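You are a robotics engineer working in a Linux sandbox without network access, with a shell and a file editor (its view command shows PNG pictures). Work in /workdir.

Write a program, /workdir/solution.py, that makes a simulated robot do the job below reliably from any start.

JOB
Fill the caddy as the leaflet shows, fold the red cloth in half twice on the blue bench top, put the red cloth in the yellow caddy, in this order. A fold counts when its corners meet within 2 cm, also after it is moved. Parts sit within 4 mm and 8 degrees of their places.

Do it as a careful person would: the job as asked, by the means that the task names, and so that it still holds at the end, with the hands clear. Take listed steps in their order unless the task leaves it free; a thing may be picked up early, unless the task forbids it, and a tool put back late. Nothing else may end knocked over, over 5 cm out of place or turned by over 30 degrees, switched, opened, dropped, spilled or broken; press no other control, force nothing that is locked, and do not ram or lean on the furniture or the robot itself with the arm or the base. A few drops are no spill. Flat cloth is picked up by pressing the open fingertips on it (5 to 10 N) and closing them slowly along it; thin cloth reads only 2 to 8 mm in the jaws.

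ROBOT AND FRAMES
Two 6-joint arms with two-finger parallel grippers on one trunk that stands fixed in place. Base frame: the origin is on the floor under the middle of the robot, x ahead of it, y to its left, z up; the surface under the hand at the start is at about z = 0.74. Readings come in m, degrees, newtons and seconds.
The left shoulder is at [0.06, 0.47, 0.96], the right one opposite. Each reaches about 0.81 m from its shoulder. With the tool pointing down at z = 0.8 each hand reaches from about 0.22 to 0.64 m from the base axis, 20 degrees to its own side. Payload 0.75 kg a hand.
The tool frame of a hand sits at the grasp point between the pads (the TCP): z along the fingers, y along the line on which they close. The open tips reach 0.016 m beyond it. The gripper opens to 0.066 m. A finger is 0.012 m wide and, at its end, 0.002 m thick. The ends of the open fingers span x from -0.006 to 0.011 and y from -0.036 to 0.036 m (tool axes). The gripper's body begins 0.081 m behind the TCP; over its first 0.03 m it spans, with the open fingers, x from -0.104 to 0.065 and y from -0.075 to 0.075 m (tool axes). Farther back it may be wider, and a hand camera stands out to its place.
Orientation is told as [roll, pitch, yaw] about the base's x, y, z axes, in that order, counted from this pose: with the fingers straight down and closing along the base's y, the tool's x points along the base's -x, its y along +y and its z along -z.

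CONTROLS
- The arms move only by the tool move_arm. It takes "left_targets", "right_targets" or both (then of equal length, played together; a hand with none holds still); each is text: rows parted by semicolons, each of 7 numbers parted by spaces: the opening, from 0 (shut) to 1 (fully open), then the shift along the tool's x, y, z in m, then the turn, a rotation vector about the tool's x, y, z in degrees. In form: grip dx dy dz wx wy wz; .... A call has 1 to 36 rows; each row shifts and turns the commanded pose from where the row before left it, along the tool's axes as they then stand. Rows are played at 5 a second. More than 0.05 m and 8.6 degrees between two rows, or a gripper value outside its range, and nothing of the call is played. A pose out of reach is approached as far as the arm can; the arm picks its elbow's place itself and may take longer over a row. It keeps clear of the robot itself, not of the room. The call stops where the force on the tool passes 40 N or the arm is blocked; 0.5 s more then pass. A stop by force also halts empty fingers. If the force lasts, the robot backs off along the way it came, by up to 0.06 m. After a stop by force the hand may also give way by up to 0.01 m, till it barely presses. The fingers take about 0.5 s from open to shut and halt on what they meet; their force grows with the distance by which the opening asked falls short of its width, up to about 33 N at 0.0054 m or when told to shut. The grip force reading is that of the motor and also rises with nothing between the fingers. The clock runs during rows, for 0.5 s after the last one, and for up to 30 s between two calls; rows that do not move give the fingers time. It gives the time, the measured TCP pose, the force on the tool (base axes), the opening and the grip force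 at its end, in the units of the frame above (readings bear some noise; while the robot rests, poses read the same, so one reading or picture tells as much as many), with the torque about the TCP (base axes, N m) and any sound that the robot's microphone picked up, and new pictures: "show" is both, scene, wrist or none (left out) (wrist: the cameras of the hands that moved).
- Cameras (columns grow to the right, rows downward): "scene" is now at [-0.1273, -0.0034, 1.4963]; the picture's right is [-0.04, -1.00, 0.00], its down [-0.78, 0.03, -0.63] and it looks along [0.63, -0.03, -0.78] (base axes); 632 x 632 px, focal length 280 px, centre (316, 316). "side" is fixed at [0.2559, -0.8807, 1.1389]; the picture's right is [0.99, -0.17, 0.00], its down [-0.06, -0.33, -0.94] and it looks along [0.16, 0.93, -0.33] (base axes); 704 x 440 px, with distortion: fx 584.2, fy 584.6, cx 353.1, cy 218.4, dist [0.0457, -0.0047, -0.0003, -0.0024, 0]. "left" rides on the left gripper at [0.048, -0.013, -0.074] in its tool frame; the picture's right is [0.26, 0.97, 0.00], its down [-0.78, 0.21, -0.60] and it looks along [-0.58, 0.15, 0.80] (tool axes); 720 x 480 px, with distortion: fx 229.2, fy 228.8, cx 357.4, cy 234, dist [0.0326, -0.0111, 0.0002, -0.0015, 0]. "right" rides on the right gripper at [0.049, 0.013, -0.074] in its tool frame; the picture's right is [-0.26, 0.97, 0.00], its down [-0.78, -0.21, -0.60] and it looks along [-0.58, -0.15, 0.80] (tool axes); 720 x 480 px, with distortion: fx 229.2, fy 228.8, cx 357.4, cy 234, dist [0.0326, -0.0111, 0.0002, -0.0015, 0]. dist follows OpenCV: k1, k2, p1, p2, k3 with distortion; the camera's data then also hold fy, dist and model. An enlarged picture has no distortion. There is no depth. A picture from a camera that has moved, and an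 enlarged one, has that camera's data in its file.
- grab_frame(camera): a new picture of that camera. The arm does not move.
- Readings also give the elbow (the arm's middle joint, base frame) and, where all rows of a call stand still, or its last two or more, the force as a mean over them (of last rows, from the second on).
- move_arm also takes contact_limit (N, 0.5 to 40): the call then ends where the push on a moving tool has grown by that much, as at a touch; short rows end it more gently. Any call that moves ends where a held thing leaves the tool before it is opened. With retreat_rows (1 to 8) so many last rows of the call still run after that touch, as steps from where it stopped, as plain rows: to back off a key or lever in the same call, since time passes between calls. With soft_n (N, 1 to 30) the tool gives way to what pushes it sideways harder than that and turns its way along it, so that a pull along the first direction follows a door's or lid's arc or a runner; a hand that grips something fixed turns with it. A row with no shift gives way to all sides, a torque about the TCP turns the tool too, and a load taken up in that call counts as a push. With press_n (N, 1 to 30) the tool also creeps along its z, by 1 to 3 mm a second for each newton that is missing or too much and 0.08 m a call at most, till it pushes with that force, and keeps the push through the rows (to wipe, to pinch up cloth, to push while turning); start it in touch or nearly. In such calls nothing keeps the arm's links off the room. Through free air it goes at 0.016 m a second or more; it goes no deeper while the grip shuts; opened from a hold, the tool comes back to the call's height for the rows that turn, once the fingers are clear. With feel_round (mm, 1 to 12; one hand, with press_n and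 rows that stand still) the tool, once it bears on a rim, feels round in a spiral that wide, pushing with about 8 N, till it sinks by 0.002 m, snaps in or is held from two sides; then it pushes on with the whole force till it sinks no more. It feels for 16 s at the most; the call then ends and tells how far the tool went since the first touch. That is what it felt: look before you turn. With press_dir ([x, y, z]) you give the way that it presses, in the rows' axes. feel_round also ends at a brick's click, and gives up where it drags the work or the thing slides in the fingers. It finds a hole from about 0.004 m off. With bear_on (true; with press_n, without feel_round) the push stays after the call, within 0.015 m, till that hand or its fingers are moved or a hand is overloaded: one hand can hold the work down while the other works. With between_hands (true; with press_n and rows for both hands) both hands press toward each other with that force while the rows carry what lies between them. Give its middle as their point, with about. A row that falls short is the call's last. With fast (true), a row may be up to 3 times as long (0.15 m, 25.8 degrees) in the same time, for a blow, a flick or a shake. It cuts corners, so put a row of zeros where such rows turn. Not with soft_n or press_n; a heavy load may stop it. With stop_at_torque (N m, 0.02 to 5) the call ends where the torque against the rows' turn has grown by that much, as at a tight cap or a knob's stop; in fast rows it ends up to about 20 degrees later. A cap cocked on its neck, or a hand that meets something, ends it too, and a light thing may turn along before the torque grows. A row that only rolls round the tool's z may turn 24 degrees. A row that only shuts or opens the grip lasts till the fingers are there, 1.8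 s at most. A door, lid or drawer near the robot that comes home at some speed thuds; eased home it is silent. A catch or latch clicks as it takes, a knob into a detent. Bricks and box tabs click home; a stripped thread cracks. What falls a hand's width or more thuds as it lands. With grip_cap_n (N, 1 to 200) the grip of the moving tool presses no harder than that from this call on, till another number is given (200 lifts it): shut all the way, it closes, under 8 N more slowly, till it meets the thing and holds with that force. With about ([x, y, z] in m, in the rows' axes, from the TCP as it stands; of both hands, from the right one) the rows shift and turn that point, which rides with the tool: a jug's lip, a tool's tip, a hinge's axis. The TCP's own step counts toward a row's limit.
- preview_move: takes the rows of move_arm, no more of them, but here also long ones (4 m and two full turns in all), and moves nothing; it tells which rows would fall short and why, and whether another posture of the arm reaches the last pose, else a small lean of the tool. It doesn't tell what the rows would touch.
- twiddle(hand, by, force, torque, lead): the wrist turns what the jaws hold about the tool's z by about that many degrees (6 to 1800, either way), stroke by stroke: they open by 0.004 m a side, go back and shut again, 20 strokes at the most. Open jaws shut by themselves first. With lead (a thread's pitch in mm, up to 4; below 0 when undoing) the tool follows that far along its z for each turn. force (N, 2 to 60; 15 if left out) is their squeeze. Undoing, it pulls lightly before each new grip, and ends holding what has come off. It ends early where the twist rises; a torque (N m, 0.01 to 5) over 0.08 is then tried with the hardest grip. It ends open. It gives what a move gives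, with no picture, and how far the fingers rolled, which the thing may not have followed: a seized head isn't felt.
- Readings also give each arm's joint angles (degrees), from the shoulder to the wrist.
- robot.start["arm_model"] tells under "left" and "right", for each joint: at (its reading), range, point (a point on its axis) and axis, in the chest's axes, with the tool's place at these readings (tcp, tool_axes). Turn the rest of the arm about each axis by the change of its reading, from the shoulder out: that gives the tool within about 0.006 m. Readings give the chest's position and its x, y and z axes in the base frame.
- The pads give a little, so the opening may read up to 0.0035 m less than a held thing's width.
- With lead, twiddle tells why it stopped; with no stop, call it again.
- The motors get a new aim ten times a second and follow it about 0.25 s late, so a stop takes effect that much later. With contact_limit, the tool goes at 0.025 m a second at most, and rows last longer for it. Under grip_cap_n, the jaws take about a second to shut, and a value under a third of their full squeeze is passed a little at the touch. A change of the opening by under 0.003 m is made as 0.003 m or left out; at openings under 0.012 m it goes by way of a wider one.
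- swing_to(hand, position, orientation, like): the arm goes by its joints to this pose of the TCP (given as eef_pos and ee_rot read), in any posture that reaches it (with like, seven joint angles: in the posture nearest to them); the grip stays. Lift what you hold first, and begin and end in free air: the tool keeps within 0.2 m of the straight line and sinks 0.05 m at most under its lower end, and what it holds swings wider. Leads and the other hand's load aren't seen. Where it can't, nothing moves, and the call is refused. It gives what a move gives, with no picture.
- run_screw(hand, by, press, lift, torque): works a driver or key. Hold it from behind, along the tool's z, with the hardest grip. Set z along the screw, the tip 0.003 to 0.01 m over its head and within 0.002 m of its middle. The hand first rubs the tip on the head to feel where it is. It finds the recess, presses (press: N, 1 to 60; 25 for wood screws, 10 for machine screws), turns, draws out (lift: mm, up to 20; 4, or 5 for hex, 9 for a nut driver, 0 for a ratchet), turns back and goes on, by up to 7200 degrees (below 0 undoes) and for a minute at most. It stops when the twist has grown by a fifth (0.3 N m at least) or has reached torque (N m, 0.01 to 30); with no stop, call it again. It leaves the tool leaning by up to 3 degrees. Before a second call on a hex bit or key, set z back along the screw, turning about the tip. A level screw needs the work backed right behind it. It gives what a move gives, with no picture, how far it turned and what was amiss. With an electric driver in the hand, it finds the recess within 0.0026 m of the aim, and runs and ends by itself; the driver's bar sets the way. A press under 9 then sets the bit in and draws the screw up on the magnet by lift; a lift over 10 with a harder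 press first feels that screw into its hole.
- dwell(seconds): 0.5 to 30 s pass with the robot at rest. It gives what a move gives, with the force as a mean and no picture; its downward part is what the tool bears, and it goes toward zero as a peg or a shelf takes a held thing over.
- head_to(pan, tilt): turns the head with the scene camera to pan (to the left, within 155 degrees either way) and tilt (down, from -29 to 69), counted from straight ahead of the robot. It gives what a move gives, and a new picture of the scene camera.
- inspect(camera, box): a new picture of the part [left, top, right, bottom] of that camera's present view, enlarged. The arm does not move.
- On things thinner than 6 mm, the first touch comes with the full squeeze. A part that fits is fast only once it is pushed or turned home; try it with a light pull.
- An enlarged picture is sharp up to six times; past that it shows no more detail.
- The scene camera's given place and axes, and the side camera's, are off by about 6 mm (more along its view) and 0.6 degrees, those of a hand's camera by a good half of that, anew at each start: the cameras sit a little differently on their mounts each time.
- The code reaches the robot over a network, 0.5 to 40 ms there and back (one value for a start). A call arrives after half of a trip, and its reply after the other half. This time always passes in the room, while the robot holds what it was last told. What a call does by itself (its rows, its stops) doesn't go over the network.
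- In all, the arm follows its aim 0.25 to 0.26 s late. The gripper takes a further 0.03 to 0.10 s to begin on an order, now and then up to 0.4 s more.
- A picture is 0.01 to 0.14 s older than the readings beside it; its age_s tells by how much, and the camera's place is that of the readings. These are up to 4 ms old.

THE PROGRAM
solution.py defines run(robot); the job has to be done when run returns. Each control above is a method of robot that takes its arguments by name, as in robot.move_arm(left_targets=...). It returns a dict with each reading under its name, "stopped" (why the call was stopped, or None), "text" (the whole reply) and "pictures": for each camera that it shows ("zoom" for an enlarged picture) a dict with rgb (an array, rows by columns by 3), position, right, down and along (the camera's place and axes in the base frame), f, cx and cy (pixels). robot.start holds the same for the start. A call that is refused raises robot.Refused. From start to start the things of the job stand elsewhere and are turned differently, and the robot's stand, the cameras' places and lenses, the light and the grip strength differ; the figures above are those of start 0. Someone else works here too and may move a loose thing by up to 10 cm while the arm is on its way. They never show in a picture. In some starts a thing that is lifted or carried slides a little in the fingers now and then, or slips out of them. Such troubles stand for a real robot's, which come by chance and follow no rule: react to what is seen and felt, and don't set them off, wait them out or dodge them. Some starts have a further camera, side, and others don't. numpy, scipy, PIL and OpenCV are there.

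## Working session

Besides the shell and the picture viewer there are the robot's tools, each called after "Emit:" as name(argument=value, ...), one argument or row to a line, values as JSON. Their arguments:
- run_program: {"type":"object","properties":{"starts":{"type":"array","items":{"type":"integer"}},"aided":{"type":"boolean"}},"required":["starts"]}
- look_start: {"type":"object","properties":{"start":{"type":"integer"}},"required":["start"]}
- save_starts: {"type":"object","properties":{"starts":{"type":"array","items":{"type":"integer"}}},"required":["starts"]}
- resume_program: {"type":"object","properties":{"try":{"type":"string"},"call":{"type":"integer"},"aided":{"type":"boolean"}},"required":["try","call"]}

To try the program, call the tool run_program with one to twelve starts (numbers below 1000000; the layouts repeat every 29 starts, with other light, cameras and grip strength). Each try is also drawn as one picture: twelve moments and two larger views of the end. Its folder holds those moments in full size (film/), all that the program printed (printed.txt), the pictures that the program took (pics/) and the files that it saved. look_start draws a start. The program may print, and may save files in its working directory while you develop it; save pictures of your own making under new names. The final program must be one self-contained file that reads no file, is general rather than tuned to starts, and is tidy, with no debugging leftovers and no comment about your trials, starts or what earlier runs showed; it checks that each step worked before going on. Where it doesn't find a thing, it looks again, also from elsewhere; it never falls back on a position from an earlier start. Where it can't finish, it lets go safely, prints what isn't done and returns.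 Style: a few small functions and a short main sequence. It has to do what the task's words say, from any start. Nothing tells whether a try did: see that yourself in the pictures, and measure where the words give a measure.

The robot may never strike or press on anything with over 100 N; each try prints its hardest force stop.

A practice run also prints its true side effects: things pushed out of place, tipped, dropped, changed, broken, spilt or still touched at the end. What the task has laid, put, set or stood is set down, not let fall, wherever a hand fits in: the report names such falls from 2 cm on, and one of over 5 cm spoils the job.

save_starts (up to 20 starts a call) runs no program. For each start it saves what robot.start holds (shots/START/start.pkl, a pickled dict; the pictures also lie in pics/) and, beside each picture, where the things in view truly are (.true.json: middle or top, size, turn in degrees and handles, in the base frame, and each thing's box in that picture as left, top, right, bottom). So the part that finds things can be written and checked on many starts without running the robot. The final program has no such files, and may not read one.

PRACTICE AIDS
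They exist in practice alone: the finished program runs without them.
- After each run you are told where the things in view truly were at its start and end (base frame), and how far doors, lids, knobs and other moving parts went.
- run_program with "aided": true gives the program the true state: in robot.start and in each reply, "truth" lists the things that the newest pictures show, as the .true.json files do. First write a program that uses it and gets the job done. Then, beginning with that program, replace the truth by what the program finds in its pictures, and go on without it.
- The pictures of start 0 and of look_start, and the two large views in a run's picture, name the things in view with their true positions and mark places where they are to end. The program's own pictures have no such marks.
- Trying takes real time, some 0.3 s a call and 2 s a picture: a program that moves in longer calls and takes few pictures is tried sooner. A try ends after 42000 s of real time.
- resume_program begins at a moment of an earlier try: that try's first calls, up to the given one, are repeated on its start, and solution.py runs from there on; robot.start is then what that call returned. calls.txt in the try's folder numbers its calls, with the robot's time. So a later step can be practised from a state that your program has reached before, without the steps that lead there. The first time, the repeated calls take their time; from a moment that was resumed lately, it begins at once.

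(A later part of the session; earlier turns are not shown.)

View /workdir/mont.png

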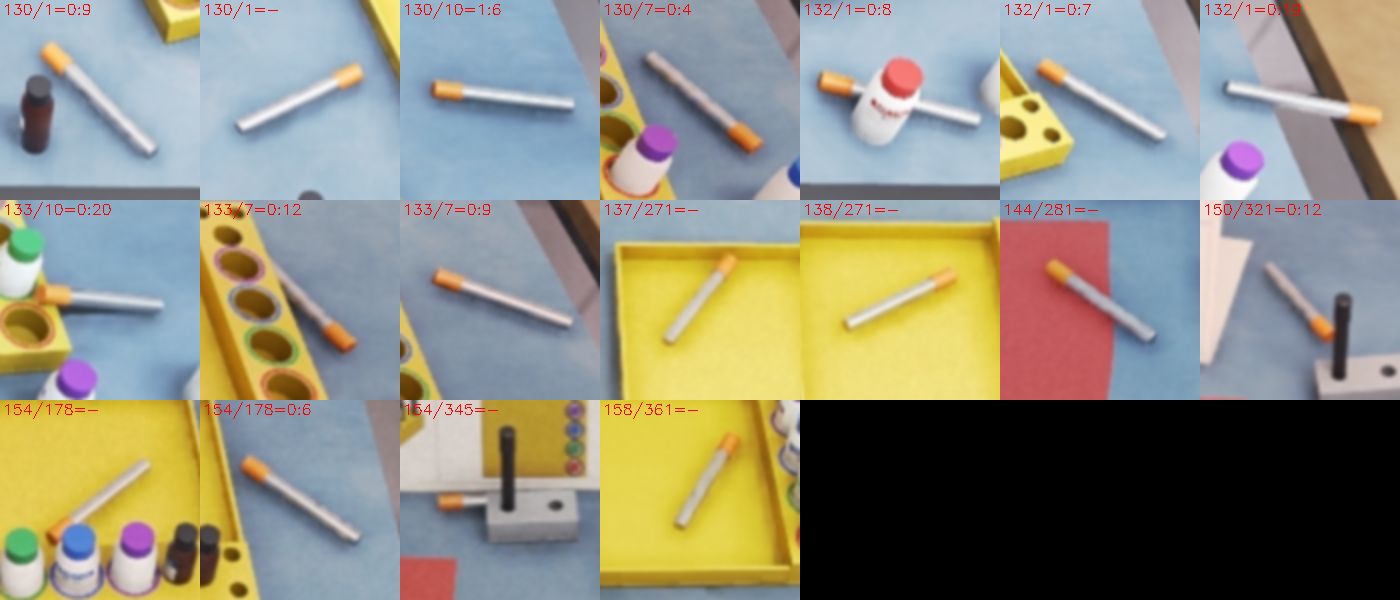

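```bash
cd /workdir && wc -l src/*.py && cat src/d_fill.py
```

```text
   118 src/a_base.py
   161 src/b_item.py
   285 src/b_view.py
   401 src/c_arm.py
   395 src/d_fill.py
    24 src/e1.py
    11 src/e10.py
     6 src/e11.py
    12 src/e12.py
     7 src/e13.py
    14 src/e14.py
    15 src/e15.py
    23 src/e16.py
     5 src/e17.py
     5 src/e18.py
    35 src/e19.py
    23 src/e2.py
    23 src/e20.py
     6 src/e21.py
     6 src/e22.py
     6 src/e23.py
     6 src/e24.py
    29 src/e3.py
    22 src/e4.py
    41 src/e5.py
    40 src/e6.py
    16 src/e7.py
    20 src/e8.py
    32 src/e9.py
   121 src/e_haul.py
   434 src/f_fold.py
     7 src/g1.py
     7 src/g2.py
    12 src/g3.py
   110 src/g_main.py
    13 src/h1.py
    43 src/h2.py
    35 src/h3.py
    30 src/h4.py
    14 src/h5.py
    25 src/i1.py
     1 src/i2.py
    34 src/j1.py
     8 src/j2.py
    41 src/j3.py
    30 src/j4.py
    15 src/k1.py
    26 src/k2.py
     8 src/l1.py
    11 src/l2.py
    20 src/l3.py
    21 src/m1.py
    40 src/m2.py
     8 src/m3.py
     8 src/m4.py
    26 src/n1.py
     6 src/n2.py
    34 src/n3.py
    29 src/p_cloth.py
    52 src/q_cloth.py
     4 src/r1.py
     4 src/r2.py
     6 src/r3.py
     5 src/r4.py
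    40 src/s_cloth.py
   117 src/t_cloth.py
    43 src/u_cloth.py
    31 src/v_cloth.py
    73 src/vis0.py
    82 src/w_cloth.py
   162 src/x_cloth.py
    64 src/x_dev.py
    56 src/x_dev2.py
     9 src/x_resume.py
    63 src/xlib.py
    53 src/y_cloth.py
    54 src/z_cloth.py
  3922 total
# ---------------------------------------------------------------- filling the caddy

CARRY = 0.135                       # how far a part is lifted to pass over the others
BODY = list(itertools.product(np.linspace(-0.11, 0.07, 13), np.linspace(-0.08, 0.08, 12), [-0.081]))   # the gripper's underside


def corners_round(part, pose, margin):
    reach = part.radius + margin
    return apply(pose, list(itertools.product((-reach, reach), (-reach, reach), (-0.01, part.height + 0.005))))


def seat(caddy, part):
    """A part's pose in its hole."""
    return caddy @ frame(origin=(*HOLES[part.name][:2], FLOOR))


def grasp(part, foot, yaw, tilt):
    return tool_pose(foot + UP * part.grip, yaw, tilt)


def placing(goal, grip, yaw):
    """The tool's pose, at about that yaw, that puts a part on the goal; grip is the tool's pose in the part's frame."""
    return goal @ frame(turn(UP * (yaw + np.pi / 2 - heading((goal @ grip)[:, 1])))) @ grip


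def approach(arm, hand):
    """Two poses on the way to a grip: high over the parts, and just behind it."""
    hover = hand @ frame(origin=(0, 0, -0.055))
    return arm.raised(hover, max(0.06, BENCH + 0.2 - hover[2, 3])), hover


def work_area(cell):
    y = cell.caddy[1, 3]
    return np.array(list(itertools.product((0.2, 0.7), (y - 0.36, y + 0.5), (BENCH, BENCH + 0.12))))


def overview(cell):
    """A scene picture of the work area; if the caddy has been moved, it is found anew."""
    cell.clear()
    if abs(cell.reply["head pan, tilt"][0]) > 5:
        cell.turn_head(0)
    view, corners = cell.scene(work_area(cell)), caddy_corners(cell.caddy)
    eye, _, met = fit_caddy(view, cell.caddy, (0.003, 0.005))
    keep('over',view,cell.right,PARTS[0],T=dict(TRUTH),G=getattr(cell,'G',None)) #DEV
    print('over',met.sum(),np.abs(view.pixel(corners, eye) - view.pixel(corners)).max().round(1)) #DEV
    if met.sum() < 80 or np.abs(view.pixel(corners, eye) - view.pixel(corners)).max() > 3:
        survey(cell)
        view = cell.scene(work_area(cell))
    return view


def lookouts(cell, view):
    """Pictures to search in, each with its camera: the scene's, then the hands' from above."""
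    yield view, cell.scene
    for arm, aside, tilt in ((cell.right, 0, 15), (cell.left, 0.35, 15), (cell.right, 0.05, -10)):
        y = np.clip(cell.caddy[1, 3] + aside, arm.shoulder[1] - 0.4, arm.shoulder[1] + 0.4)
        arm.swing(arm.raised(tool_pose((0.3, y, 1.1), 0, rad(tilt)), 0))
        yield arm.look(work_area(cell)), arm.look
        arm.park()


def seated(cell, part):
    """Whether a part shows where it belongs: its cap to the scene camera, or else its outline to any."""
    goal = seat(cell.caddy, part)
    print('seated',part.name,round(cap_cover(cell.scene(corners_round(part, goal, 0.03)), part, goal),2),err(cell,part,goal)) #DEV
    for _, camera in lookouts(cell, None):
        view = camera(corners_round(part, goal, 0.03))
        if camera == cell.scene and cap_cover(view, part, goal) > 0.3:
            return True
        pose, share = fit_part(view, part, goal, (0.004, 0.004, 0.003, 0.003, 0.003))
        print('  outline',round(share,2),round(cap_cover(view, part, pose),2)) #DEV
        if share > 0.42 and cap_cover(view, part, pose) > 0.1:
            return True
    return False


def candidates(cell, scene, part):
    """Poses in which a part seems to stand, or else to lie, each with the share of its edges that were met."""
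    for attitudes, spread, leans in ((UPRIGHT, (0.012, 0.012, 0.003), (0.003, 0.06)), (LYING, (0.003, 0.008, 0.008), [0.1])):
        for view, camera in lookouts(cell, scene):
            for guess in find_part(view, part, attitudes):
                close = camera(corners_round(part, guess, 0.03))
                for lean in leans:
                    pose, share = fit_part(close, part, guess, (*spread, lean, lean))
                    keep('cand',close,cell.right,part,fit=pose,guess=guess,G=getattr(cell,'G',None)) #DEV
                    print('cand',part.name,lean,round(share,2),pose[:3,3],pose[:3,2]) #DEV
                    if share > 0.47 and plausible(close, part, pose):
                        yield settled(close, part, pose), share


def locate(cell, scene, part, tried):
    """A part's pose, or None. Faint candidates, and those tried in vain, count only if no better one turns up."""
    best, merit = None, 0
    for pose, share in candidates(cell, scene, part):
        share -= 0.13 * sum(norm((pose - other)[:3, 3]) < 0.03 and abs(pose - other)[2, 2] < 0.5 for other in tried)
        if share > merit:
            best, merit = pose, share
        if merit > 0.55:
            break
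    cell.clear()
    return best


def awkwardness(arm, part, foot, yaw, tilt):
    """How awkward it is to hold a standing part in this way; inf if the arm can't."""
    pose = grasp(part, foot, yaw, tilt)
    swerve, stretch = np.arccos(np.cos(yaw - arm.bearing(foot))), arm.stretch(shifted(pose, UP * 0.04))
    bend = arm.bend(pose)
    if swerve > rad(160) - 2 * tilt * (tilt > rad(20)) or not 0.2 + 0.25 * np.sin(tilt) < stretch <= STRETCH or bend < 0.2:
        return np.inf
    to_eye = unit(((pose @ arm.mount)[:3, 3] - foot)[:2])
    ways = [(seat(arm.cell.caddy, other)[:3, 3] - foot)[:2] for other in PARTS[:PARTS.index(part)]]
    hidden = any(norm(way) < 0.055 and unit(way) @ to_eye > 0.7 for way in ways)
    strain = 10 * max(0, stretch - 0.555) + 2 * max(0, 0.35 - bend)
    return tilt + swerve * (0.05 + tilt) + strain + hidden


def plan(arm, part, start, goal, tilts):
    """The least awkward way to move a part between two points: the tool's pose in the part's frame and its yaw
    at the goal. None if there is no way."""
    yaws, ways = rad(np.arange(0, 360, 10)), []
    for tilt in rad(tilts):
        costs = np.array([[awkwardness(arm, part, foot, yaw, tilt) for yaw in yaws] for foot in (start, goal)])
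        ways.append((costs.min(1).sum(), tilt, *yaws[costs.argmin(1)]))
    cost, tilt, yaw, end_yaw = min(ways)
    return (grasp(part, 0, yaw, tilt), end_yaw) if cost < np.inf else None


def free_spots(cell, view):
    """Points of the bench and of the caddy's bay with nothing near them."""
    tones = colours(view)
    bench = np.array(list(itertools.product(np.arange(0.28, 0.56, 0.02), np.arange(-0.7, 0.3, 0.02), [BENCH])))
    bay = apply(cell.caddy, list(itertools.product((-0.09, -0.06, -0.03), (-0.08, -0.04, 0, 0.04, 0.08), [FLOOR])))
    round_them = [along(angle) * reach for angle in rad(np.arange(0, 360, 20)) for reach in (0.01, 0.022, 0.034)]
    return np.concatenate([spots[sample(np.float32(tones == colour), view.pixel(spots[:, None] + round_them)).min(1) > 0.5]
                           for spots, colour in ((bench, "bench"), (bay, "yellow"))])


def choose_move(cell, spots, part, foot):
    """Arm, goal, grip and last yaw for a standing part: into the hole if that can be done, else to a better place."""
    goal = seat(cell.caddy, part)
    for arm in (cell.right, cell.left):
        way = plan(arm, part, foot, goal[:3, 3], range(0, 31, 5))
        if way and (arm is cell.right or arm.stretch(placing(goal, *way)) < 0.56):
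            return arm, goal, *way
    top = UP * (part.grip + 0.04)
    arm = min(cell.arms, key=lambda arm: arm.least_tilt(foot + top) + (arm is cell.left) * 0.1)

    def by_way_of(spot):
        """The lean that the move to a spot needs, and how awkward it is to set down there and to take up again."""
        tilt, again = max(arm.least_tilt(at + top) for at in (foot, spot)), cell.right.least_tilt(spot + top)
        if tilt + again == np.inf:
            return np.inf, tilt
        return (min(awkwardness(arm, part, spot, arm.bearing(spot) + swerve, tilt) for swerve in (-0.5, 0, 0.5))
                + 2 * awkwardness(cell.right, part, spot, cell.right.bearing(spot), again)
                + 0.2 * norm(spot - foot) + 5 * max(0, 0.33 - spot[0])), tilt

    costs, tilts = np.reshape([by_way_of(spot) for spot in spots], (-1, 2)).T
    for i in np.argsort(costs)[:np.isfinite(costs).sum()]:
        way = plan(arm, part, foot, spots[i], np.degrees(tilts[i]) + np.arange(0, 7, 2))
        if way:
            return arm, frame(origin=spots[i]), *way
    raise Trouble(f"no arm can move the {part.name}")


def choose_rescue(cell, spots, part, pose, view):
    """The same for a part that has fallen over. Leaning fingers stand it up by its cap;
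    where they have no room, it is first taken by its body and laid elsewhere."""
    busy = view.blank(np.float32(~np.isin(colours(view), ("bench", "yellow"))), Cloth(view).outline)
    busy = cv2.blur(view.blank(busy, corners_round(part, pose, 0.005)), (7, 7))
    by_cap = [tip_pose((0.6 * part.cap_radius, 0, part.cap_foot + 0.004), 0, tilt) for tilt in rad([60, 70])]
    by_body = [tip_pose((0.6 * part.radius, 0, 0.6 * part.shoulder), 0, tilt, roll)
               for tilt in rad([90, 70, 110]) for roll in (0, np.pi)]
    places = [frame(turn(UP * yaw), spot) for spot in sorted(spots, key=lambda spot: norm(spot - pose[:3, 3]))
              for yaw in rad(np.arange(0, 360, 15))]

    def works(arm, hand):
        body = apply(hand, BODY)
        crowded = (sample(busy, view.pixel(body)[None])[0] > 0.5) & (body[:, 2] < BENCH + 0.095)
        return not crowded.any() and all(map(arm.manages, (hand, *approach(arm, hand), arm.raised(hand, CARRY))))

    def beds(arm):
        for place in places:
            near = [place @ frame(LYING[i]) @ frame(origin=(-part.radius, 0, -part.height / 2)) for i in (0, -2, 2)]
            ends = apply(near[0], [UP * 0, UP * part.height])
            if norm(spots[:, None] - ends, axis=2).min(0).max() < 0.027 and all(works(arm, bed @ by_cap[1]) for bed in near):
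                yield near[0]

    for grip, arm in itertools.product(by_cap + by_body, (cell.right, cell.left)):
        if works(arm, pose @ grip):
            for goal in places if grip[2, 3] > part.shoulder else beds(arm):
                if works(arm, goal @ grip):
                    return arm, goal, grip, heading((goal @ grip)[:, 1]) - np.pi / 2
    raise Trouble(f"no arm can pick up the fallen {part.name}")


def take(arm, part, pose, grip):
    """Grip a part, with the tool at that pose in its frame, and lift it."""
    high, hover = approach(arm, pose @ grip)
    width = 2 * (part.cap_radius if grip[2, 3] > part.shoulder else part.radius)
    arm.swing(high)
    arm.grip = width / 0.066 + 0.33
    arm.move(hover)
    view = arm.look(corners_round(part, pose, 0.025))
    seen, share = fit_near(view, part, pose)
    keep('take',view,arm,part,fit=seen,guess=pose) #DEV
    print('take',part.name,arm.side,round(share,2),(gap(pose,seen)*U).round(1)) #DEV
    if share < 0.45:
        raise Trouble(f"the {part.name} is no longer there")
    goal = settled(view, part, seen) @ grip @ frame(origin=(-0.0015, 0, 0))
    arm.move(goal @ frame(origin=(0, 0, -0.012)), step=0.02)
    arm.settle(goal, 0.0025, 3)
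    arm.jaws(*np.arange(arm.grip - 0.07, (width - 0.002) / 0.066, -0.055), 0, 0, grip_cap_n=25)
    say(arm,'shut',goal) #DEV
    if not width - 0.005 < arm.reading("finger_gap") < 2 * part.radius + 0.004:
        raise Trouble(f"the fingers missed the {part.name}")
    hand = arm.hand()
    arm.held = inv(hand) @ settled(view, part, seen)
    arm.move(shifted(hand, UP * 0.034), arm.raised(hand, CARRY), step=0.015)


def sight_held(arm, part, sightings, hole=()):
    """Measure how the part lies in the fingers, in a picture that also holds the points round its hole.
    Reflections and edges behind it can mislead, so of the weighted sightings the one nearest to the others counts."""
    hand, weight = arm.hand(), 1
    view = arm.look([*corners_round(part, hand @ arm.held, 0.02), *hole])
    pose, share = fit_part(view, part, hand @ arm.held, (0.004, 0.004, 0.004, 0.03, 0.03))
    slid, more = max((fit_part(view, part, hand @ arm.held, (0.008, 0.008, 0.02, lean, lean)) for lean in (0.03, 0.25)),
                     key=lambda fit: fit[1])
    print('held',TRUTH.get(N[part.name],{}).get('tilt'),round(share,2),round(more,2),(twist(inv(hand@arm.held)@pose)*U).round(1),(twist(inv(hand@arm.held)@slid)*U).round(1),'foot',(apply(inv(hand),pose[:3,3])*1e3).round(1),'cap',(apply(inv(hand)@pose,UP*part.grip)*1e3).round(1)) #DEV
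    if max(share, more) < 0.45:
        raise Trouble(f"the {part.name} isn't seen in the fingers")
    if more > share + 0.12:
        pose, sightings[:] = slid, [(inv(hand) @ slid, 0)]
    if part.shiny and len(hole):
        pose, clearness = fit_foot(view, part, pose, (hand @ sightings[-1][0])[:3, 3])
        print('  foot',round(clearness,2),(apply(inv(hand),pose[:3,3])*1e3).round(1)) #DEV
        weight = (clearness / 0.085) ** 2
    keep('held',view,arm,part,fit=pose,guess=hand@arm.held) #DEV
    sightings.insert(0, (inv(hand) @ pose, weight))
    arm.held = min((held for held, _ in sightings),
                   key=lambda held: sum(weight * norm((held - other)[:3, 3]) for other, weight in sightings))
    return view


def sight_hole(arm, part, goal, sightings):
    """Look at the held part over the caddy. Gives its seat as the arm would go to it, if enough of the caddy shows."""
    caddy = arm.cell.caddy
    view = sight_held(arm, part, sightings, corners_round(part, seat(caddy, part), 0.04)[::2] + UP * RIM)
    eye, _, met = fit_caddy(view, caddy)
    print('hole',met.sum(),(gap(view.pose,eye)*U).round(1),((seat(view.pose @ inv(eye) @ caddy, part)-goal)[:3,3]*1e3).round(1)) #DEV
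    return seat(view.pose @ inv(eye) @ caddy, part) if met.sum() >= 20 else goal


def hold_over(arm, goal, yaw, height):
    return arm.raised(placing(goal, inv(arm.held), yaw), height)


def lower(arm, goal, mouth):
    """Lower the held part's foot to the goal, or till it meets something; it is brought dead on line
    at the height of the hole's mouth. Gives the height that is left, and the aim at which it barely touched."""
    lagging, foot, light = 0, (arm.hand() @ arm.held)[:3, 3], arm.aim
    for _ in range(40):
        miss, height = goal[:3, 3] - foot, foot[2] - goal[2, 3]
        if height < 0.001 or lagging > 0.0045:
            break
        inside = height < mouth - 0.005
        off_line = 0 < height - mouth < 0.005 and norm(miss[:2]) > 0.0006 and lagging < 0.002
        drop = min(height, 0.005) if inside else 0 if off_line else 0.002
        due = foot + arm.creep(arm.held[:3, 3], np.r_[miss[:2] * (0 if inside else 0.8), -drop])
        foot, light = (arm.hand() @ arm.held)[:3, 3], arm.aim if lagging < 0.0018 else light
        lagging = max(0, 0.9 * lagging + foot[2] - due[2])
        print('  low',((foot-goal[:3,3])*1e3).round(1),drop,round(lagging*1e3,1),arm.reading('force')) #DEV
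    return foot[2] - goal[2, 3], light


def let_go(arm, room):
    """Open by so much, undo any spring of the arm to the side, and withdraw."""
    hand = arm.hand()
    arm.jaws(*np.minimum((np.r_[0.003, 0.007, room] + arm.reading("finger_gap")) / 0.066, 1))
    say(arm,'opened',hand) #DEV
    arm.held = None
    arm.settle(shifted(hand, UP * (arm.hand() - hand)[2, 3]), 0.003, 2)
    arm.move(arm.raised(hand, 0.035), arm.raised(hand, 0.09), step=0.015)


def feel_in(arm, goal):
    """Feel round for the hole with a part that bears on its rim. Gives the height that is left."""
    arm.cell.call("move_arm", **{f"{arm.side}_targets": "0 0 0 0 0 0 0; 0 0 0 0 0 0 0"},
                  press_n=5, feel_round=4, press_dir=(-arm.hand()[2, :3]).tolist())
    arm.aim, arm.stopped = arm.read(), True
    return (arm.hand() @ arm.held - goal)[2, 3]


def insert(arm, part, yaw):
    """Put the held part into its hole."""
    goal, mouth = seat(arm.cell.caddy, part), RIM - FLOOR
    arm.carry(hold_over(arm, goal, yaw, CARRY))
    for attempt in range(4):
        sightings = [(arm.held, 1)]
        for height in (0.055, 0.035 - 0.004 * attempt, 0.012):
            arm.move(hold_over(arm, goal, yaw, mouth + height), step=0.015)
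            goal = sight_hole(arm, part, goal, sightings)
        left, _ = lower(arm, goal, mouth)
        print('left',part.name,round(left*1e3,1)) #DEV
        if 0.008 < left < mouth - 0.006:
            left, _ = lower(arm, goal, mouth)
            print('again',part.name,round(left*1e3,1)) #DEV
        if left > 0.012:
            left = feel_in(arm, goal)
            print('felt-in',part.name,round(left*1e3,1)) #DEV
        if left < 0.012:
            return let_go(arm, 0.011)
        arm.move(arm.raised(arm.hand(), 0.03), step=0.01)
    raise Trouble(f"the {part.name} doesn't go into its hole")


def set_down(arm, part, goal, yaw):
    """Set the held part down on the bench."""
    arm.carry(hold_over(arm, goal, yaw, CARRY))
    sightings = [(arm.held, 1)]
    for height in (0.06, 0.03):
        arm.move(hold_over(arm, goal, yaw, height), step=0.015)
        with contextlib.suppress(Trouble):
            sight_held(arm, part, sightings)
    arm.move(hold_over(arm, goal, yaw, 0.014), step=0.015)
    _, light = lower(arm, frame(origin=(*(arm.hand() @ arm.held)[:2, 3], goal[2, 3] - 0.003 - 0.017 * goal[2, 2])), -1)
    H0=arm.hand() #DEV
    arm.cell.play({arm: [(light, arm.grip)]})
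    say(arm,'eased',H0) #DEV
    if TRUTH: arm.cell.scene(corners_round(part,goal,.03)); print('stood',part.name,err(arm.cell,part,goal)) #DEV
    let_go(arm, 0.028)


def recover(arm, part, spots):
    """After a mishap: stand a part that is still held by its cap on a free spot, and withdraw."""
    with contextlib.suppress(Trouble):
        hand = arm.hand()
        if arm.held is None or arm.reading("finger_gap") < 0.008:
            return let_go(arm, 0.015)
        for spot in sorted(spots, key=lambda spot: norm(spot - hand[:3, 3])):
            goal, grip, yaw = frame(origin=spot), inv(arm.held), arm.bearing(spot)
            if grip[2, 3] > part.shoulder and arm.manages(shifted(placing(goal, grip, yaw), UP * 0.03)):
                arm.move(arm.raised(hand, 0.034), arm.raised(hand, 0.08), step=0.015)
                return set_down(arm, part, goal, yaw)
    withdraw(arm.cell)


def move_on(cell, view, part, pose):
    """Move a part on from a pose. Tells whether it went to its hole."""
    spots = free_spots(cell, view)
    arm, goal, grip, yaw = (choose_move(cell, spots, part, pose[:3, 3]) if pose[2, 2] > 0.5 else
                            choose_rescue(cell, spots, part, pose, view))
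    print('plan',arm.side,goal[:3,3],np.degrees([np.arccos(-grip[2,2]),heading((pose@grip)[:,1])-np.pi/2,yaw]).round(),'LYING'*int(pose[2,2]<.5)) #DEV
    direct = np.allclose(goal, seat(cell.caddy, part))
    try:
        take(arm, part, pose, grip)
        insert(arm, part, yaw) if direct else set_down(arm, part, goal, yaw)
    except Trouble:
        recover(arm, part, spots)
        raise
    return direct


def stow(cell, part):
    """Bring a part into its hole, by way of the bench where no one grip reaches both places. Tells whether it is in."""
    view, tried = overview(cell), []
    for _ in range(7):
        pose, direct = locate(cell, view, part, tried), False
        if pose is None:
            break
        print('loc',part.name,pose[:3,3],err(cell,part,pose)) #DEV
        try:
            direct = move_on(cell, view, part, pose)
        except Trouble as trouble:
            print(f"{trouble}; trying again")
            tried.append(pose)
        view = overview(cell)
        if direct and seated(cell, part):
            return True
        if len(tried) == 4:
            break
    return False


def fill(cell):
    """Stow the four bottles, then the rest. A part that can't be had is tried again once others are out of its way."""
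    left = list(PARTS)
    for part in PARTS[:4] + PARTS * 2:
        if part in left and stow(cell, part):
            left.remove(part)
    if left:
        raise Trouble(f"not in its hole: {', '.join(part.name for part in left)}")
```

```bash
cd /workdir && cat src/c_arm.py
```

```text
# ---------------------------------------------------------------- the arms

JOINTS = [0, 1, 3, 4, 5, 6]
STRETCH = 0.588                     # the wrist's greatest working distance from the shoulder
STIFFNESS = np.array([43, 150, 130, 10, 37, 10])   # of the joints, N m per radian
WRIST = 0.2                         # from the wrist to the TCP


class Arm:
    """One arm. It learns how the true hand differs from the readings and makes up for friction."""

    def __init__(self, cell, side):
        self.cell, self.side = cell, side
        model, chest = cell.reply["arm_model"][side], np.array(cell.reply["chest position"])
        self.pivots = np.array(model["point"])[JOINTS] + chest
        self.axes = unit(np.array(model["axis"])[JOINTS])
        self.zero = rad(model["at"])[JOINTS]
        self.limits = rad(model["range"])[JOINTS]
        self.rest = frame(Rotation.from_matrix(np.transpose(model["tool_axes"])).as_matrix(), model["tcp"] + chest)
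        self.shoulder = self.pivots[1]
        self.aim = self.read()
        self.mount = inv(self.aim) @ cell.lenses[side].told
        # Errors: six joint offsets, the camera's mount, and the arm's place in the scene camera's frame.
        self.errors = np.zeros(16)
        self.doubt = np.diag(np.square([0.01, 0.012, 0.02, 0.04, 0.03, 0.04, *MOUNT_SPREAD, 0.011, 0.011, 0.002, 0.01]))
        self.leaning = np.zeros(6)  # the way each joint moved last
        self.stopped = False
        self.grip = 1.0
        self.held = None            # the pose of a held part in the tool's frame

    def reading(self, name):
        return self.cell.reply[f"{self.side}_{name}"]

    def read(self):
        axes = Rotation.from_euler("xyz", self.reading("ee_rot"), degrees=True).as_matrix()
        return frame(axes @ DOWN, self.reading("eef_pos"))

    def chain(self, angles):
        """The tool's pose at these joint angles, and its Jacobian."""
        pose, pivots, axes = np.eye(4), [], []
        for pivot, axis, spin in zip(self.pivots, self.axes, turn(self.axes * (angles - self.zero)[:, None])):
            pivots.append(apply(pose, pivot))
            axes.append(pose[:3, :3] @ axis)
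            pose = pose @ frame(spin, pivot - spin @ pivot)
        pose = pose @ self.rest
        return pose, np.c_[np.cross(axes, pose[:3, 3] - pivots), axes].T

    def solve(self, goal, angles):
        """Joint angles near the given ones that reach the goal, or come within a centimetre of it."""
        for damping in np.repeat([1e-6, 1e-3], 30):
            pose, jacobian = self.chain(angles)
            miss = gap(pose, goal)
            if norm(miss) < 2e-5:
                return angles
            step = np.linalg.solve(jacobian.T @ jacobian + damping * np.eye(6), jacobian.T @ miss)
            angles = angles + step * min(1, 0.3 / norm(step))
        if norm(miss) > 0.01:
            raise Trouble(f"the {self.side} hand can't reach {goal[:3, 3].round(2)}")
        return angles

    def angles(self):
        return self.solve(self.read(), rad(self.reading("joint angles"))[JOINTS])

    def stand(self, errors):
        return frame(turn(UP * errors[15]), errors[12:15] + self.shoulder) @ frame(origin=-self.shoulder)

    def hand(self, angles=None, errors=None):
        """The true pose of the tool."""
        errors = self.errors if errors is None else errors
        return self.stand(errors) @ self.chain((self.angles() if angles is None else angles) + errors[:6])[0]

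    def tip(self):
        return (self.hand() @ TIP)[:3, 3]

    def eye(self, angles=None, errors=None):
        """The true pose of the hand's camera."""
        return self.hand(angles, errors) @ self.mount @ nudge((self.errors if errors is None else errors)[6:12])

    def motors(self, goal, near):
        """The joint readings at which the tool truly is at the goal."""
        return self.solve(inv(self.stand(self.errors)) @ goal, near + self.errors[:6]) - self.errors[:6]

    def learn(self, mismatch, noise):
        """Update the errors so that a measurement's mismatch shrinks (a Kalman step)."""
        miss, slope = slopes(mismatch, self.errors)
        gain = self.doubt @ slope.T @ inv(slope @ self.doubt @ slope.T + noise)
        self.errors = self.errors - gain @ miss
        self.doubt = self.doubt - gain @ slope @ self.doubt + np.diag([1e-6] * 6 + [0] * 10)

    def learn_eye(self, eye, information):
        angles = self.angles()
        self.learn(lambda errors: twist(inv(eye) @ self.eye(angles, errors)),
                   inv(information + np.eye(6)) + np.diag(np.repeat([0.0008, 0.0025], 3) ** 2))

    def lag(self, angles, leaning):
        """How far the joints rest from their aims, by weight and by friction."""
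        lever = norm(self.chain(angles)[0][:2, 3] - self.shoulder[:2]) - 0.05 * abs(np.sin(angles[[1, 2, 4]].sum()))
        sag = np.array([0, 2.8 * lever, 0.35, 0, 0, 0])
        return rad(sag - leaning * np.array([0.13, 0.15 + 1.8 * lever, 0.55, 0.2, 0.3, 0.25]))

    def bearing(self, point):
        return heading(point - self.shoulder)

    def stretch(self, pose):
        return norm(pose[:3, 3] - WRIST * pose[:3, 2] - self.shoulder)

    def reaches(self, pose):
        return self.stretch(pose) <= STRETCH

    def bend(self, pose):
        """The sine of the angle by which the tool points below the forearm; near 0 the wrist would spin."""
        wrist = pose[:3, 3] - WRIST * pose[:3, 2] - self.shoulder
        slope = np.arcsin(wrist[2] / norm(wrist)) - np.arccos(min(norm(wrist) / 0.6, 1))
        return unit(wrist[:2]) @ pose[:2, 2] * np.sin(slope) - pose[2, 2] * np.cos(slope)

    def least_tilt(self, point):
        """The least lean from straight down with which the tool reaches a point (inf: it can't)."""
        return next((tilt for tilt in rad(np.arange(0, 71, 2))
                     if self.reaches(tool_pose(point, self.bearing(point), tilt))), np.inf)

    def raised(self, pose, height):
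        """A pose lifted by some height, and drawn toward the shoulder as far as the arm needs."""
        pose = shifted(pose, UP * height)
        while not self.reaches(pose):
            pose = shifted(pose, -0.005 * along(self.bearing(pose[:3, 3])))
        return pose

    def eased(self, pose):
        """A pose leaned about its fingertips as far as the arm needs to reach it."""
        axis = unit(np.cross(pose[:3, 2], pose[:3, 3] - self.shoulder))
        for angle in rad(np.arange(70)):
            if self.reaches(leaned(pose, axis * angle)):
                return leaned(pose, axis * angle)
        raise Trouble(f"the {self.side} hand can't reach {pose[:3, 3].round(2)}")

    def aims(self, path):
        """The poses to command so that the tool truly follows a path."""
        angles = self.angles()
        bias = 0 if self.stopped else angles - self.solve(self.aim, angles) - self.lag(angles, self.leaning)
        aims = []
        for pose in path:
            ahead = self.motors(pose, angles)
            self.leaning = np.where(np.abs(ahead - angles) > rad(0.04), np.sign(ahead - angles), self.leaning)
            angles = ahead
            aims.append(self.chain(angles - self.lag(angles, self.leaning) - bias)[0])
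        return aims

    def move(self, *goals, **options):
        return self.cell.move({self: goals}, **options)

    def settle(self, goal, within=0.002, tries=4):
        for _ in range(tries):
            if norm(gap(self.hand(), goal) * np.repeat([1, 0.1], 3)) < within:
                break
            self.move(goal)

    def jaws(self, *openings, **options):
        """Work the fingers, one row for each opening, while the tool stays."""
        return self.cell.play({self: [(self.aim, opening) for opening in openings]}, **options)

    def loaded(self, aim, force):
        """The aim with which the soft joints push by a further force."""
        angles = self.solve(aim, self.angles())
        return self.chain(angles + force @ self.chain(angles)[1][:3] / STIFFNESS)[0]

    def press(self, pose, newtons, way=-UP):
        """Bear on the bench with the fingertips of a pose, learning where it is. Gives the aim without the push."""
        for _ in range(5):
            self.settle(shifted(pose, -way * 0.012), 0.003)
            with contextlib.suppress(Halt):     # a stop by force is a touch too
                self.move(pose, step=0.004)
                light = self.aim
                self.cell.play({self: [(self.loaded(light, way * newtons * share), self.grip) for share in (0.4, 0.7, 1, 1)]})
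            angles, miss = self.angles(), (self.hand() - pose) @ TIP
            print('felt',way[1:],mm(miss[:3,3]),self.reading('force')) #DEV
            self.learn(lambda errors: way @ ((self.hand(angles, errors) - pose) @ TIP)[:3, 3:], [[0.001 ** 2]])
            if self.stopped:
                continue
            if abs(way @ miss[:3, 3]) < 0.0025:
                return light
            self.cell.play({self: [(light, self.grip)]})
        raise Trouble(f"the {self.side} hand doesn't find the bench")

    def creep(self, point, shift):
        """Shift a point of the tool by a few millimetres, without reversing the shoulder or elbow.
        Gives the shift that is due."""
        angles = self.angles()
        pose, jacobian = self.chain(angles + self.errors[:6])
        lever = jacobian[:3] + np.cross(jacobian[3:].T, pose[:3, :3] @ point).T
        step = np.linalg.solve(jacobian, [0, 0, shift[2], 0, 0, 0])
        onward = np.where(np.isin(range(6), (1, 2)) & (step * self.leaning < 0), 0, step)
        if 0.4 * shift[2] ** 2 < lever[2] @ onward * shift[2] < 2 * shift[2] ** 2:
            step = onward
        sideways = lever[:2, [0, 4]]
        step[[0, 4]] += np.linalg.solve(sideways.T @ sideways + 0.005 * np.eye(2), sideways.T @ (shift - lever @ step)[:2])
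        before, self.leaning = self.leaning, np.where(np.abs(step) > rad(0.03), np.sign(step), self.leaning)
        slack = 0.8 * (self.lag(angles, before) - self.lag(angles, self.leaning))
        self.cell.play({self: [(self.chain(self.solve(self.aim, angles) + step + slack)[0], self.grip)]})
        return lever @ step

    def posture(self, goal):
        """The joint readings for a pose, with the elbow up and all joints within their ranges."""
        side = 1 if self.side == "left" else -1
        bearing = self.bearing(goal[:3, 3])
        spin = (bearing - heading(goal[:3, 1]) + 1.5 * np.pi) % (2 * np.pi) - np.pi
        angles = self.motors(goal, np.array([-side * bearing, 0.4, 1.3, 0, 1.2, -side * spin]))
        if np.any(np.abs(angles - self.limits.mean(1)) > np.diff(self.limits)[:, 0] / 2 - rad(4)):
            raise Trouble(f"the {self.side} arm has no posture for {goal[:3, 3].round(2)}")
        return angles

    def manages(self, pose):
        """Whether the arm holds a pose with ease, its wrist well bent."""
        try:
            return 0.2 < self.stretch(pose) <= STRETCH and self.posture(pose)[4] > rad(18)
        except Trouble:
            return False

    def swing(self, goal):
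        """Go through free air to a pose, by the joints; this also tells the arm's aim anew."""
        angles = self.posture(goal)
        self.leaning = np.sign(angles - self.angles())
        aim = self.chain(angles - self.lag(angles, self.leaning))[0]
        euler = Rotation.from_matrix(aim[:3, :3] @ DOWN).as_euler("xyz", degrees=True)
        try:
            self.cell.call("swing_to", hand=self.side, position=aim[:3, 3].tolist(), orientation=euler.tolist(),
                           like=np.insert(np.degrees(angles), 2, 0).tolist())
            self.aim, self.stopped = aim, False
        except self.cell.robot.Refused:
            self.carry(goal)

    def carry(self, goal):
        """Go gently to a pose by the joints, never below the lower end."""
        start, end = self.angles(), self.posture(goal)
        count = int(np.abs(end - start).max() / rad(5)) + 2
        path = [self.hand(angles) for angles in np.linspace(start, end, count)]
        low = min(path[0][2, 3], goal[2, 3])
        self.move(*(shifted(pose, UP * max(0, low - pose[2, 3])) for pose in path[1:]))

    def park(self):
        side = 1 if self.side == "left" else -1
        aside = tool_pose((0.27, 0.62 * side, 1.08), rad(35 * side))
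        if norm(gap(self.hand(), aside)[:3]) > 0.05:
            self.swing(aside)

    def look(self, points=None):
        """A picture of the hand's camera, enlarged on the points if any are given."""
        view = self.cell.picture(self.side, self.eye(), points)
        view.pose = self.eye()
        return view

    def sight_fingers(self):
        """Learn how the camera sits, from the open fingers in its picture. Tells whether they were seen clearly."""
        x, information, met = fit_fingers(self.look(), self.mount)
        print('fingers',self.side,met.mean().round(2),(x*U).round(1)) #DEV
        if met.mean() > 0.7:
            self.learn(lambda errors: errors[6:12] - x, inv(information + np.eye(6)) + np.diag(np.square(MOUNT_SPREAD / 6)))
        return met.mean() > 0.7

    def sight(self, fit, least, within, points=None):
        """Measure the camera's pose on the caddy; learn from it if enough edges are met and the pose is near enough."""
        view = self.look(points)
        eye, information, met = fit(view, self.cell.caddy)
        print('calib',self.side,met.sum(),(gap(view.pose,eye)*U).round(1)) #DEV
        if met.sum() >= least and norm(gap(view.pose, eye)[:3]) < within:
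            self.learn_eye(eye, information)


def short_rows(rows):
    """Each arm's list of (pose, opening), with long steps cut into those that a call allows."""
    short, aims = {arm: [] for arm in rows}, [arm.aim for arm in rows]
    for row in zip(*rows.values()):
        steps = [gap(aim, pose) for aim, (pose, _) in zip(aims, row)]
        parts = 1 + int(max(max(norm(step[:3]) / 0.049, norm(step[3:]) / rad(8.4)) for step in steps))
        for arm, aim, (pose, opening) in zip(rows, aims, row):
            short[arm] += [(blend(aim, pose, (i + 1) / parts), opening) for i in range(parts)]
        aims = [pose for pose, _ in row]
    return short


def row_text(aim, rows):
    steps = [twist(inv(a) @ b) * np.repeat([1, 180 / np.pi], 3) for a, b in itertools.pairwise([aim, *(pose for pose, _ in rows)])]
    return ";".join(" ".join(f"{value:.5f}" for value in [opening, *step]) for step, (_, opening) in zip(steps, rows))


class Cell:
    """The robot and what it knows of the bench."""

    def __init__(self, robot):
        self.robot, self.reply = robot, robot.start
        self.lenses = {name: View(picture) for name, picture in robot.start["pictures"].items()}
        self.left, self.right = self.arms = [Arm(self, side) for side in ("left", "right")]
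        self.scene_error = np.eye(4)
        self.caddy = None           # its pose
        self.home = None            # its pose before it is slid about

    def call(self, control, **arguments):
        reply = getattr(self.robot, control)(**arguments)
        if "left_eef_pos" in reply:
            self.reply = reply
        return reply

    def picture(self, camera, pose, points):
        if points is None:
            return View(self.call("grab_frame", camera=camera)["pictures"][camera])
        self.lenses[camera].pose = pose
        return View(self.call("inspect", camera=camera, box=self.lenses[camera].box(points))["pictures"]["zoom"])

    def scene(self, points=None):
        """A picture of the scene camera, enlarged on the points if any are given."""
        view = self.picture("scene", self.scene_error @ self.lenses["scene"].told, points)
        view.pose = self.scene_error @ view.told
        return view

    def clear(self):
        """Take the empty hands out of the scene camera's view."""
        for arm in self.arms:
            if arm.grip > 0:
                arm.park()

    def turn_head(self, pan):
        """Turn the scene camera, which keeps the error of its mount. Gives its picture."""
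        before, view = self.lenses["scene"].told, View(self.call("head_to", pan=pan, tilt=50)["pictures"]["scene"])
        self.scene_error = view.told @ inv(before) @ self.scene_error @ before @ inv(view.told)
        self.lenses["scene"], view.pose = view, self.scene_error @ view.told
        return view

    def play(self, rows, **options):
        """Command each arm's list of (pose, opening). Cloth that gathers in the fingers can end a call
        as if it had left them; then the rest is played anew."""
        for _ in range(20):
            rows = short_rows(rows)
            count = min(36, *map(len, rows.values()))
            reply = self.call("move_arm", **options,
                              **{f"{arm.side}_targets": row_text(arm.aim, rows[arm][:count]) for arm in rows})
            stop = reply["stopped"]
            if any(float(miss) > 0.005 for miss in re.findall(r"short by ([\d.]+) m", reply["text"])):
                stop = "a hand has fallen short of its aim"
            for arm in rows:
                aim, arm.grip = rows[arm][count - 1]
                arm.aim, arm.stopped = arm.read() if stop else aim, bool(stop)
            if stop and ("left the tool" not in stop or any(arm.held is not None for arm in rows)):
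                raise Halt(stop)
            done = min(int(re.search(r"\d+", stop)[0]), count) - 1 if stop else count
            rows = {arm: todo[done:] for arm, todo in rows.items()}
            if not all(rows.values()):
                return
        raise Trouble("the cloth keeps slipping")

    def move(self, goals, step=0.035, **options):
        """Take arms together along straight lines through their lists of true poses."""
        paths, starts = {arm: [] for arm in goals}, [arm.hand() for arm in goals]
        for ends in zip(*goals.values()):
            steps = [gap(a, b) for a, b in zip(starts, ends)]
            parts = 1 + int(max(max(norm(s[:3]) / step, norm(s[3:]) / rad(7)) for s in steps))
            for arm, a, b in zip(goals, starts, ends):
                paths[arm] += [blend(a, b, (i + 1) / parts) for i in range(parts)]
            starts = ends
        return self.play({arm: [(aim, arm.grip) for aim in arm.aims(path)] for arm, path in paths.items()}, **options)


def caddy_corners(caddy, margin=0.0):
    return apply(caddy, list(itertools.product((-0.13 - margin, 0.13 + margin), (-0.124 - margin, 0.124 + margin), (0, RIM))))


def survey(cell):
    """Find the caddy. The first time, the scene camera is levelled on it."""
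    cell.clear()
    for pan in (0, -20, 20):
        with contextlib.suppress(Trouble):
            view = cell.scene(caddy_corners(spot_caddy(cell.turn_head(pan)), 0.05))
            seen = find_caddy(view)
            if cell.caddy is None:
                cell.caddy = on_bench(seen[:3, 3], heading(seen[:, 0]))
                cell.scene_error = cell.caddy @ inv(seen) @ cell.scene_error
            else:
                cell.caddy = on_bench(view.on_plane(view.pixel(seen[:3, 3]), BENCH), heading(seen[:, 0]))
            return
    raise Trouble("the caddy isn't seen")


def calibrate(arm):
    """Look at the fingers, and at the caddy from several postures, to learn the arm's errors."""
    middle, mount_known = arm.cell.caddy[:3, 3], False
    bearing, distance = arm.bearing(middle), min(norm((middle - arm.shoulder)[:2]), 0.68)
    arm.jaws(1)
    for height, back, swerve, spin, margin in ((0.28, 0.1, 0, 0, 0.08), (0.2, 0.06, 0.12, -50, 0.05),
                                               (0.2, 0.06, -0.12, 50, 0.04), (0.24, 0.2, 0, 0, 0.04)):
        point = on_bench(arm.shoulder + along(bearing + swerve) * (distance - back))[:3, 3] + UP * height
        tilt = max(min(np.arctan2(norm((middle - point)[:2]), height) - rad(25), rad(36)), arm.least_tilt(point))
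        arm.swing(arm.eased(tool_pose(point, heading(middle - point), tilt) @ frame(turn(UP * rad(spin)))))
        mount_known = mount_known or arm.sight_fingers()
        arm.sight(search_caddy, 140, 0.06, caddy_corners(arm.cell.caddy, margin))
    arm.park()


def recalibrate(arm):
    """The same after work elsewhere on the bench."""
    arm.doubt[range(12, 15), range(12, 15)] += 0.008 ** 2
    calibrate(arm)
```

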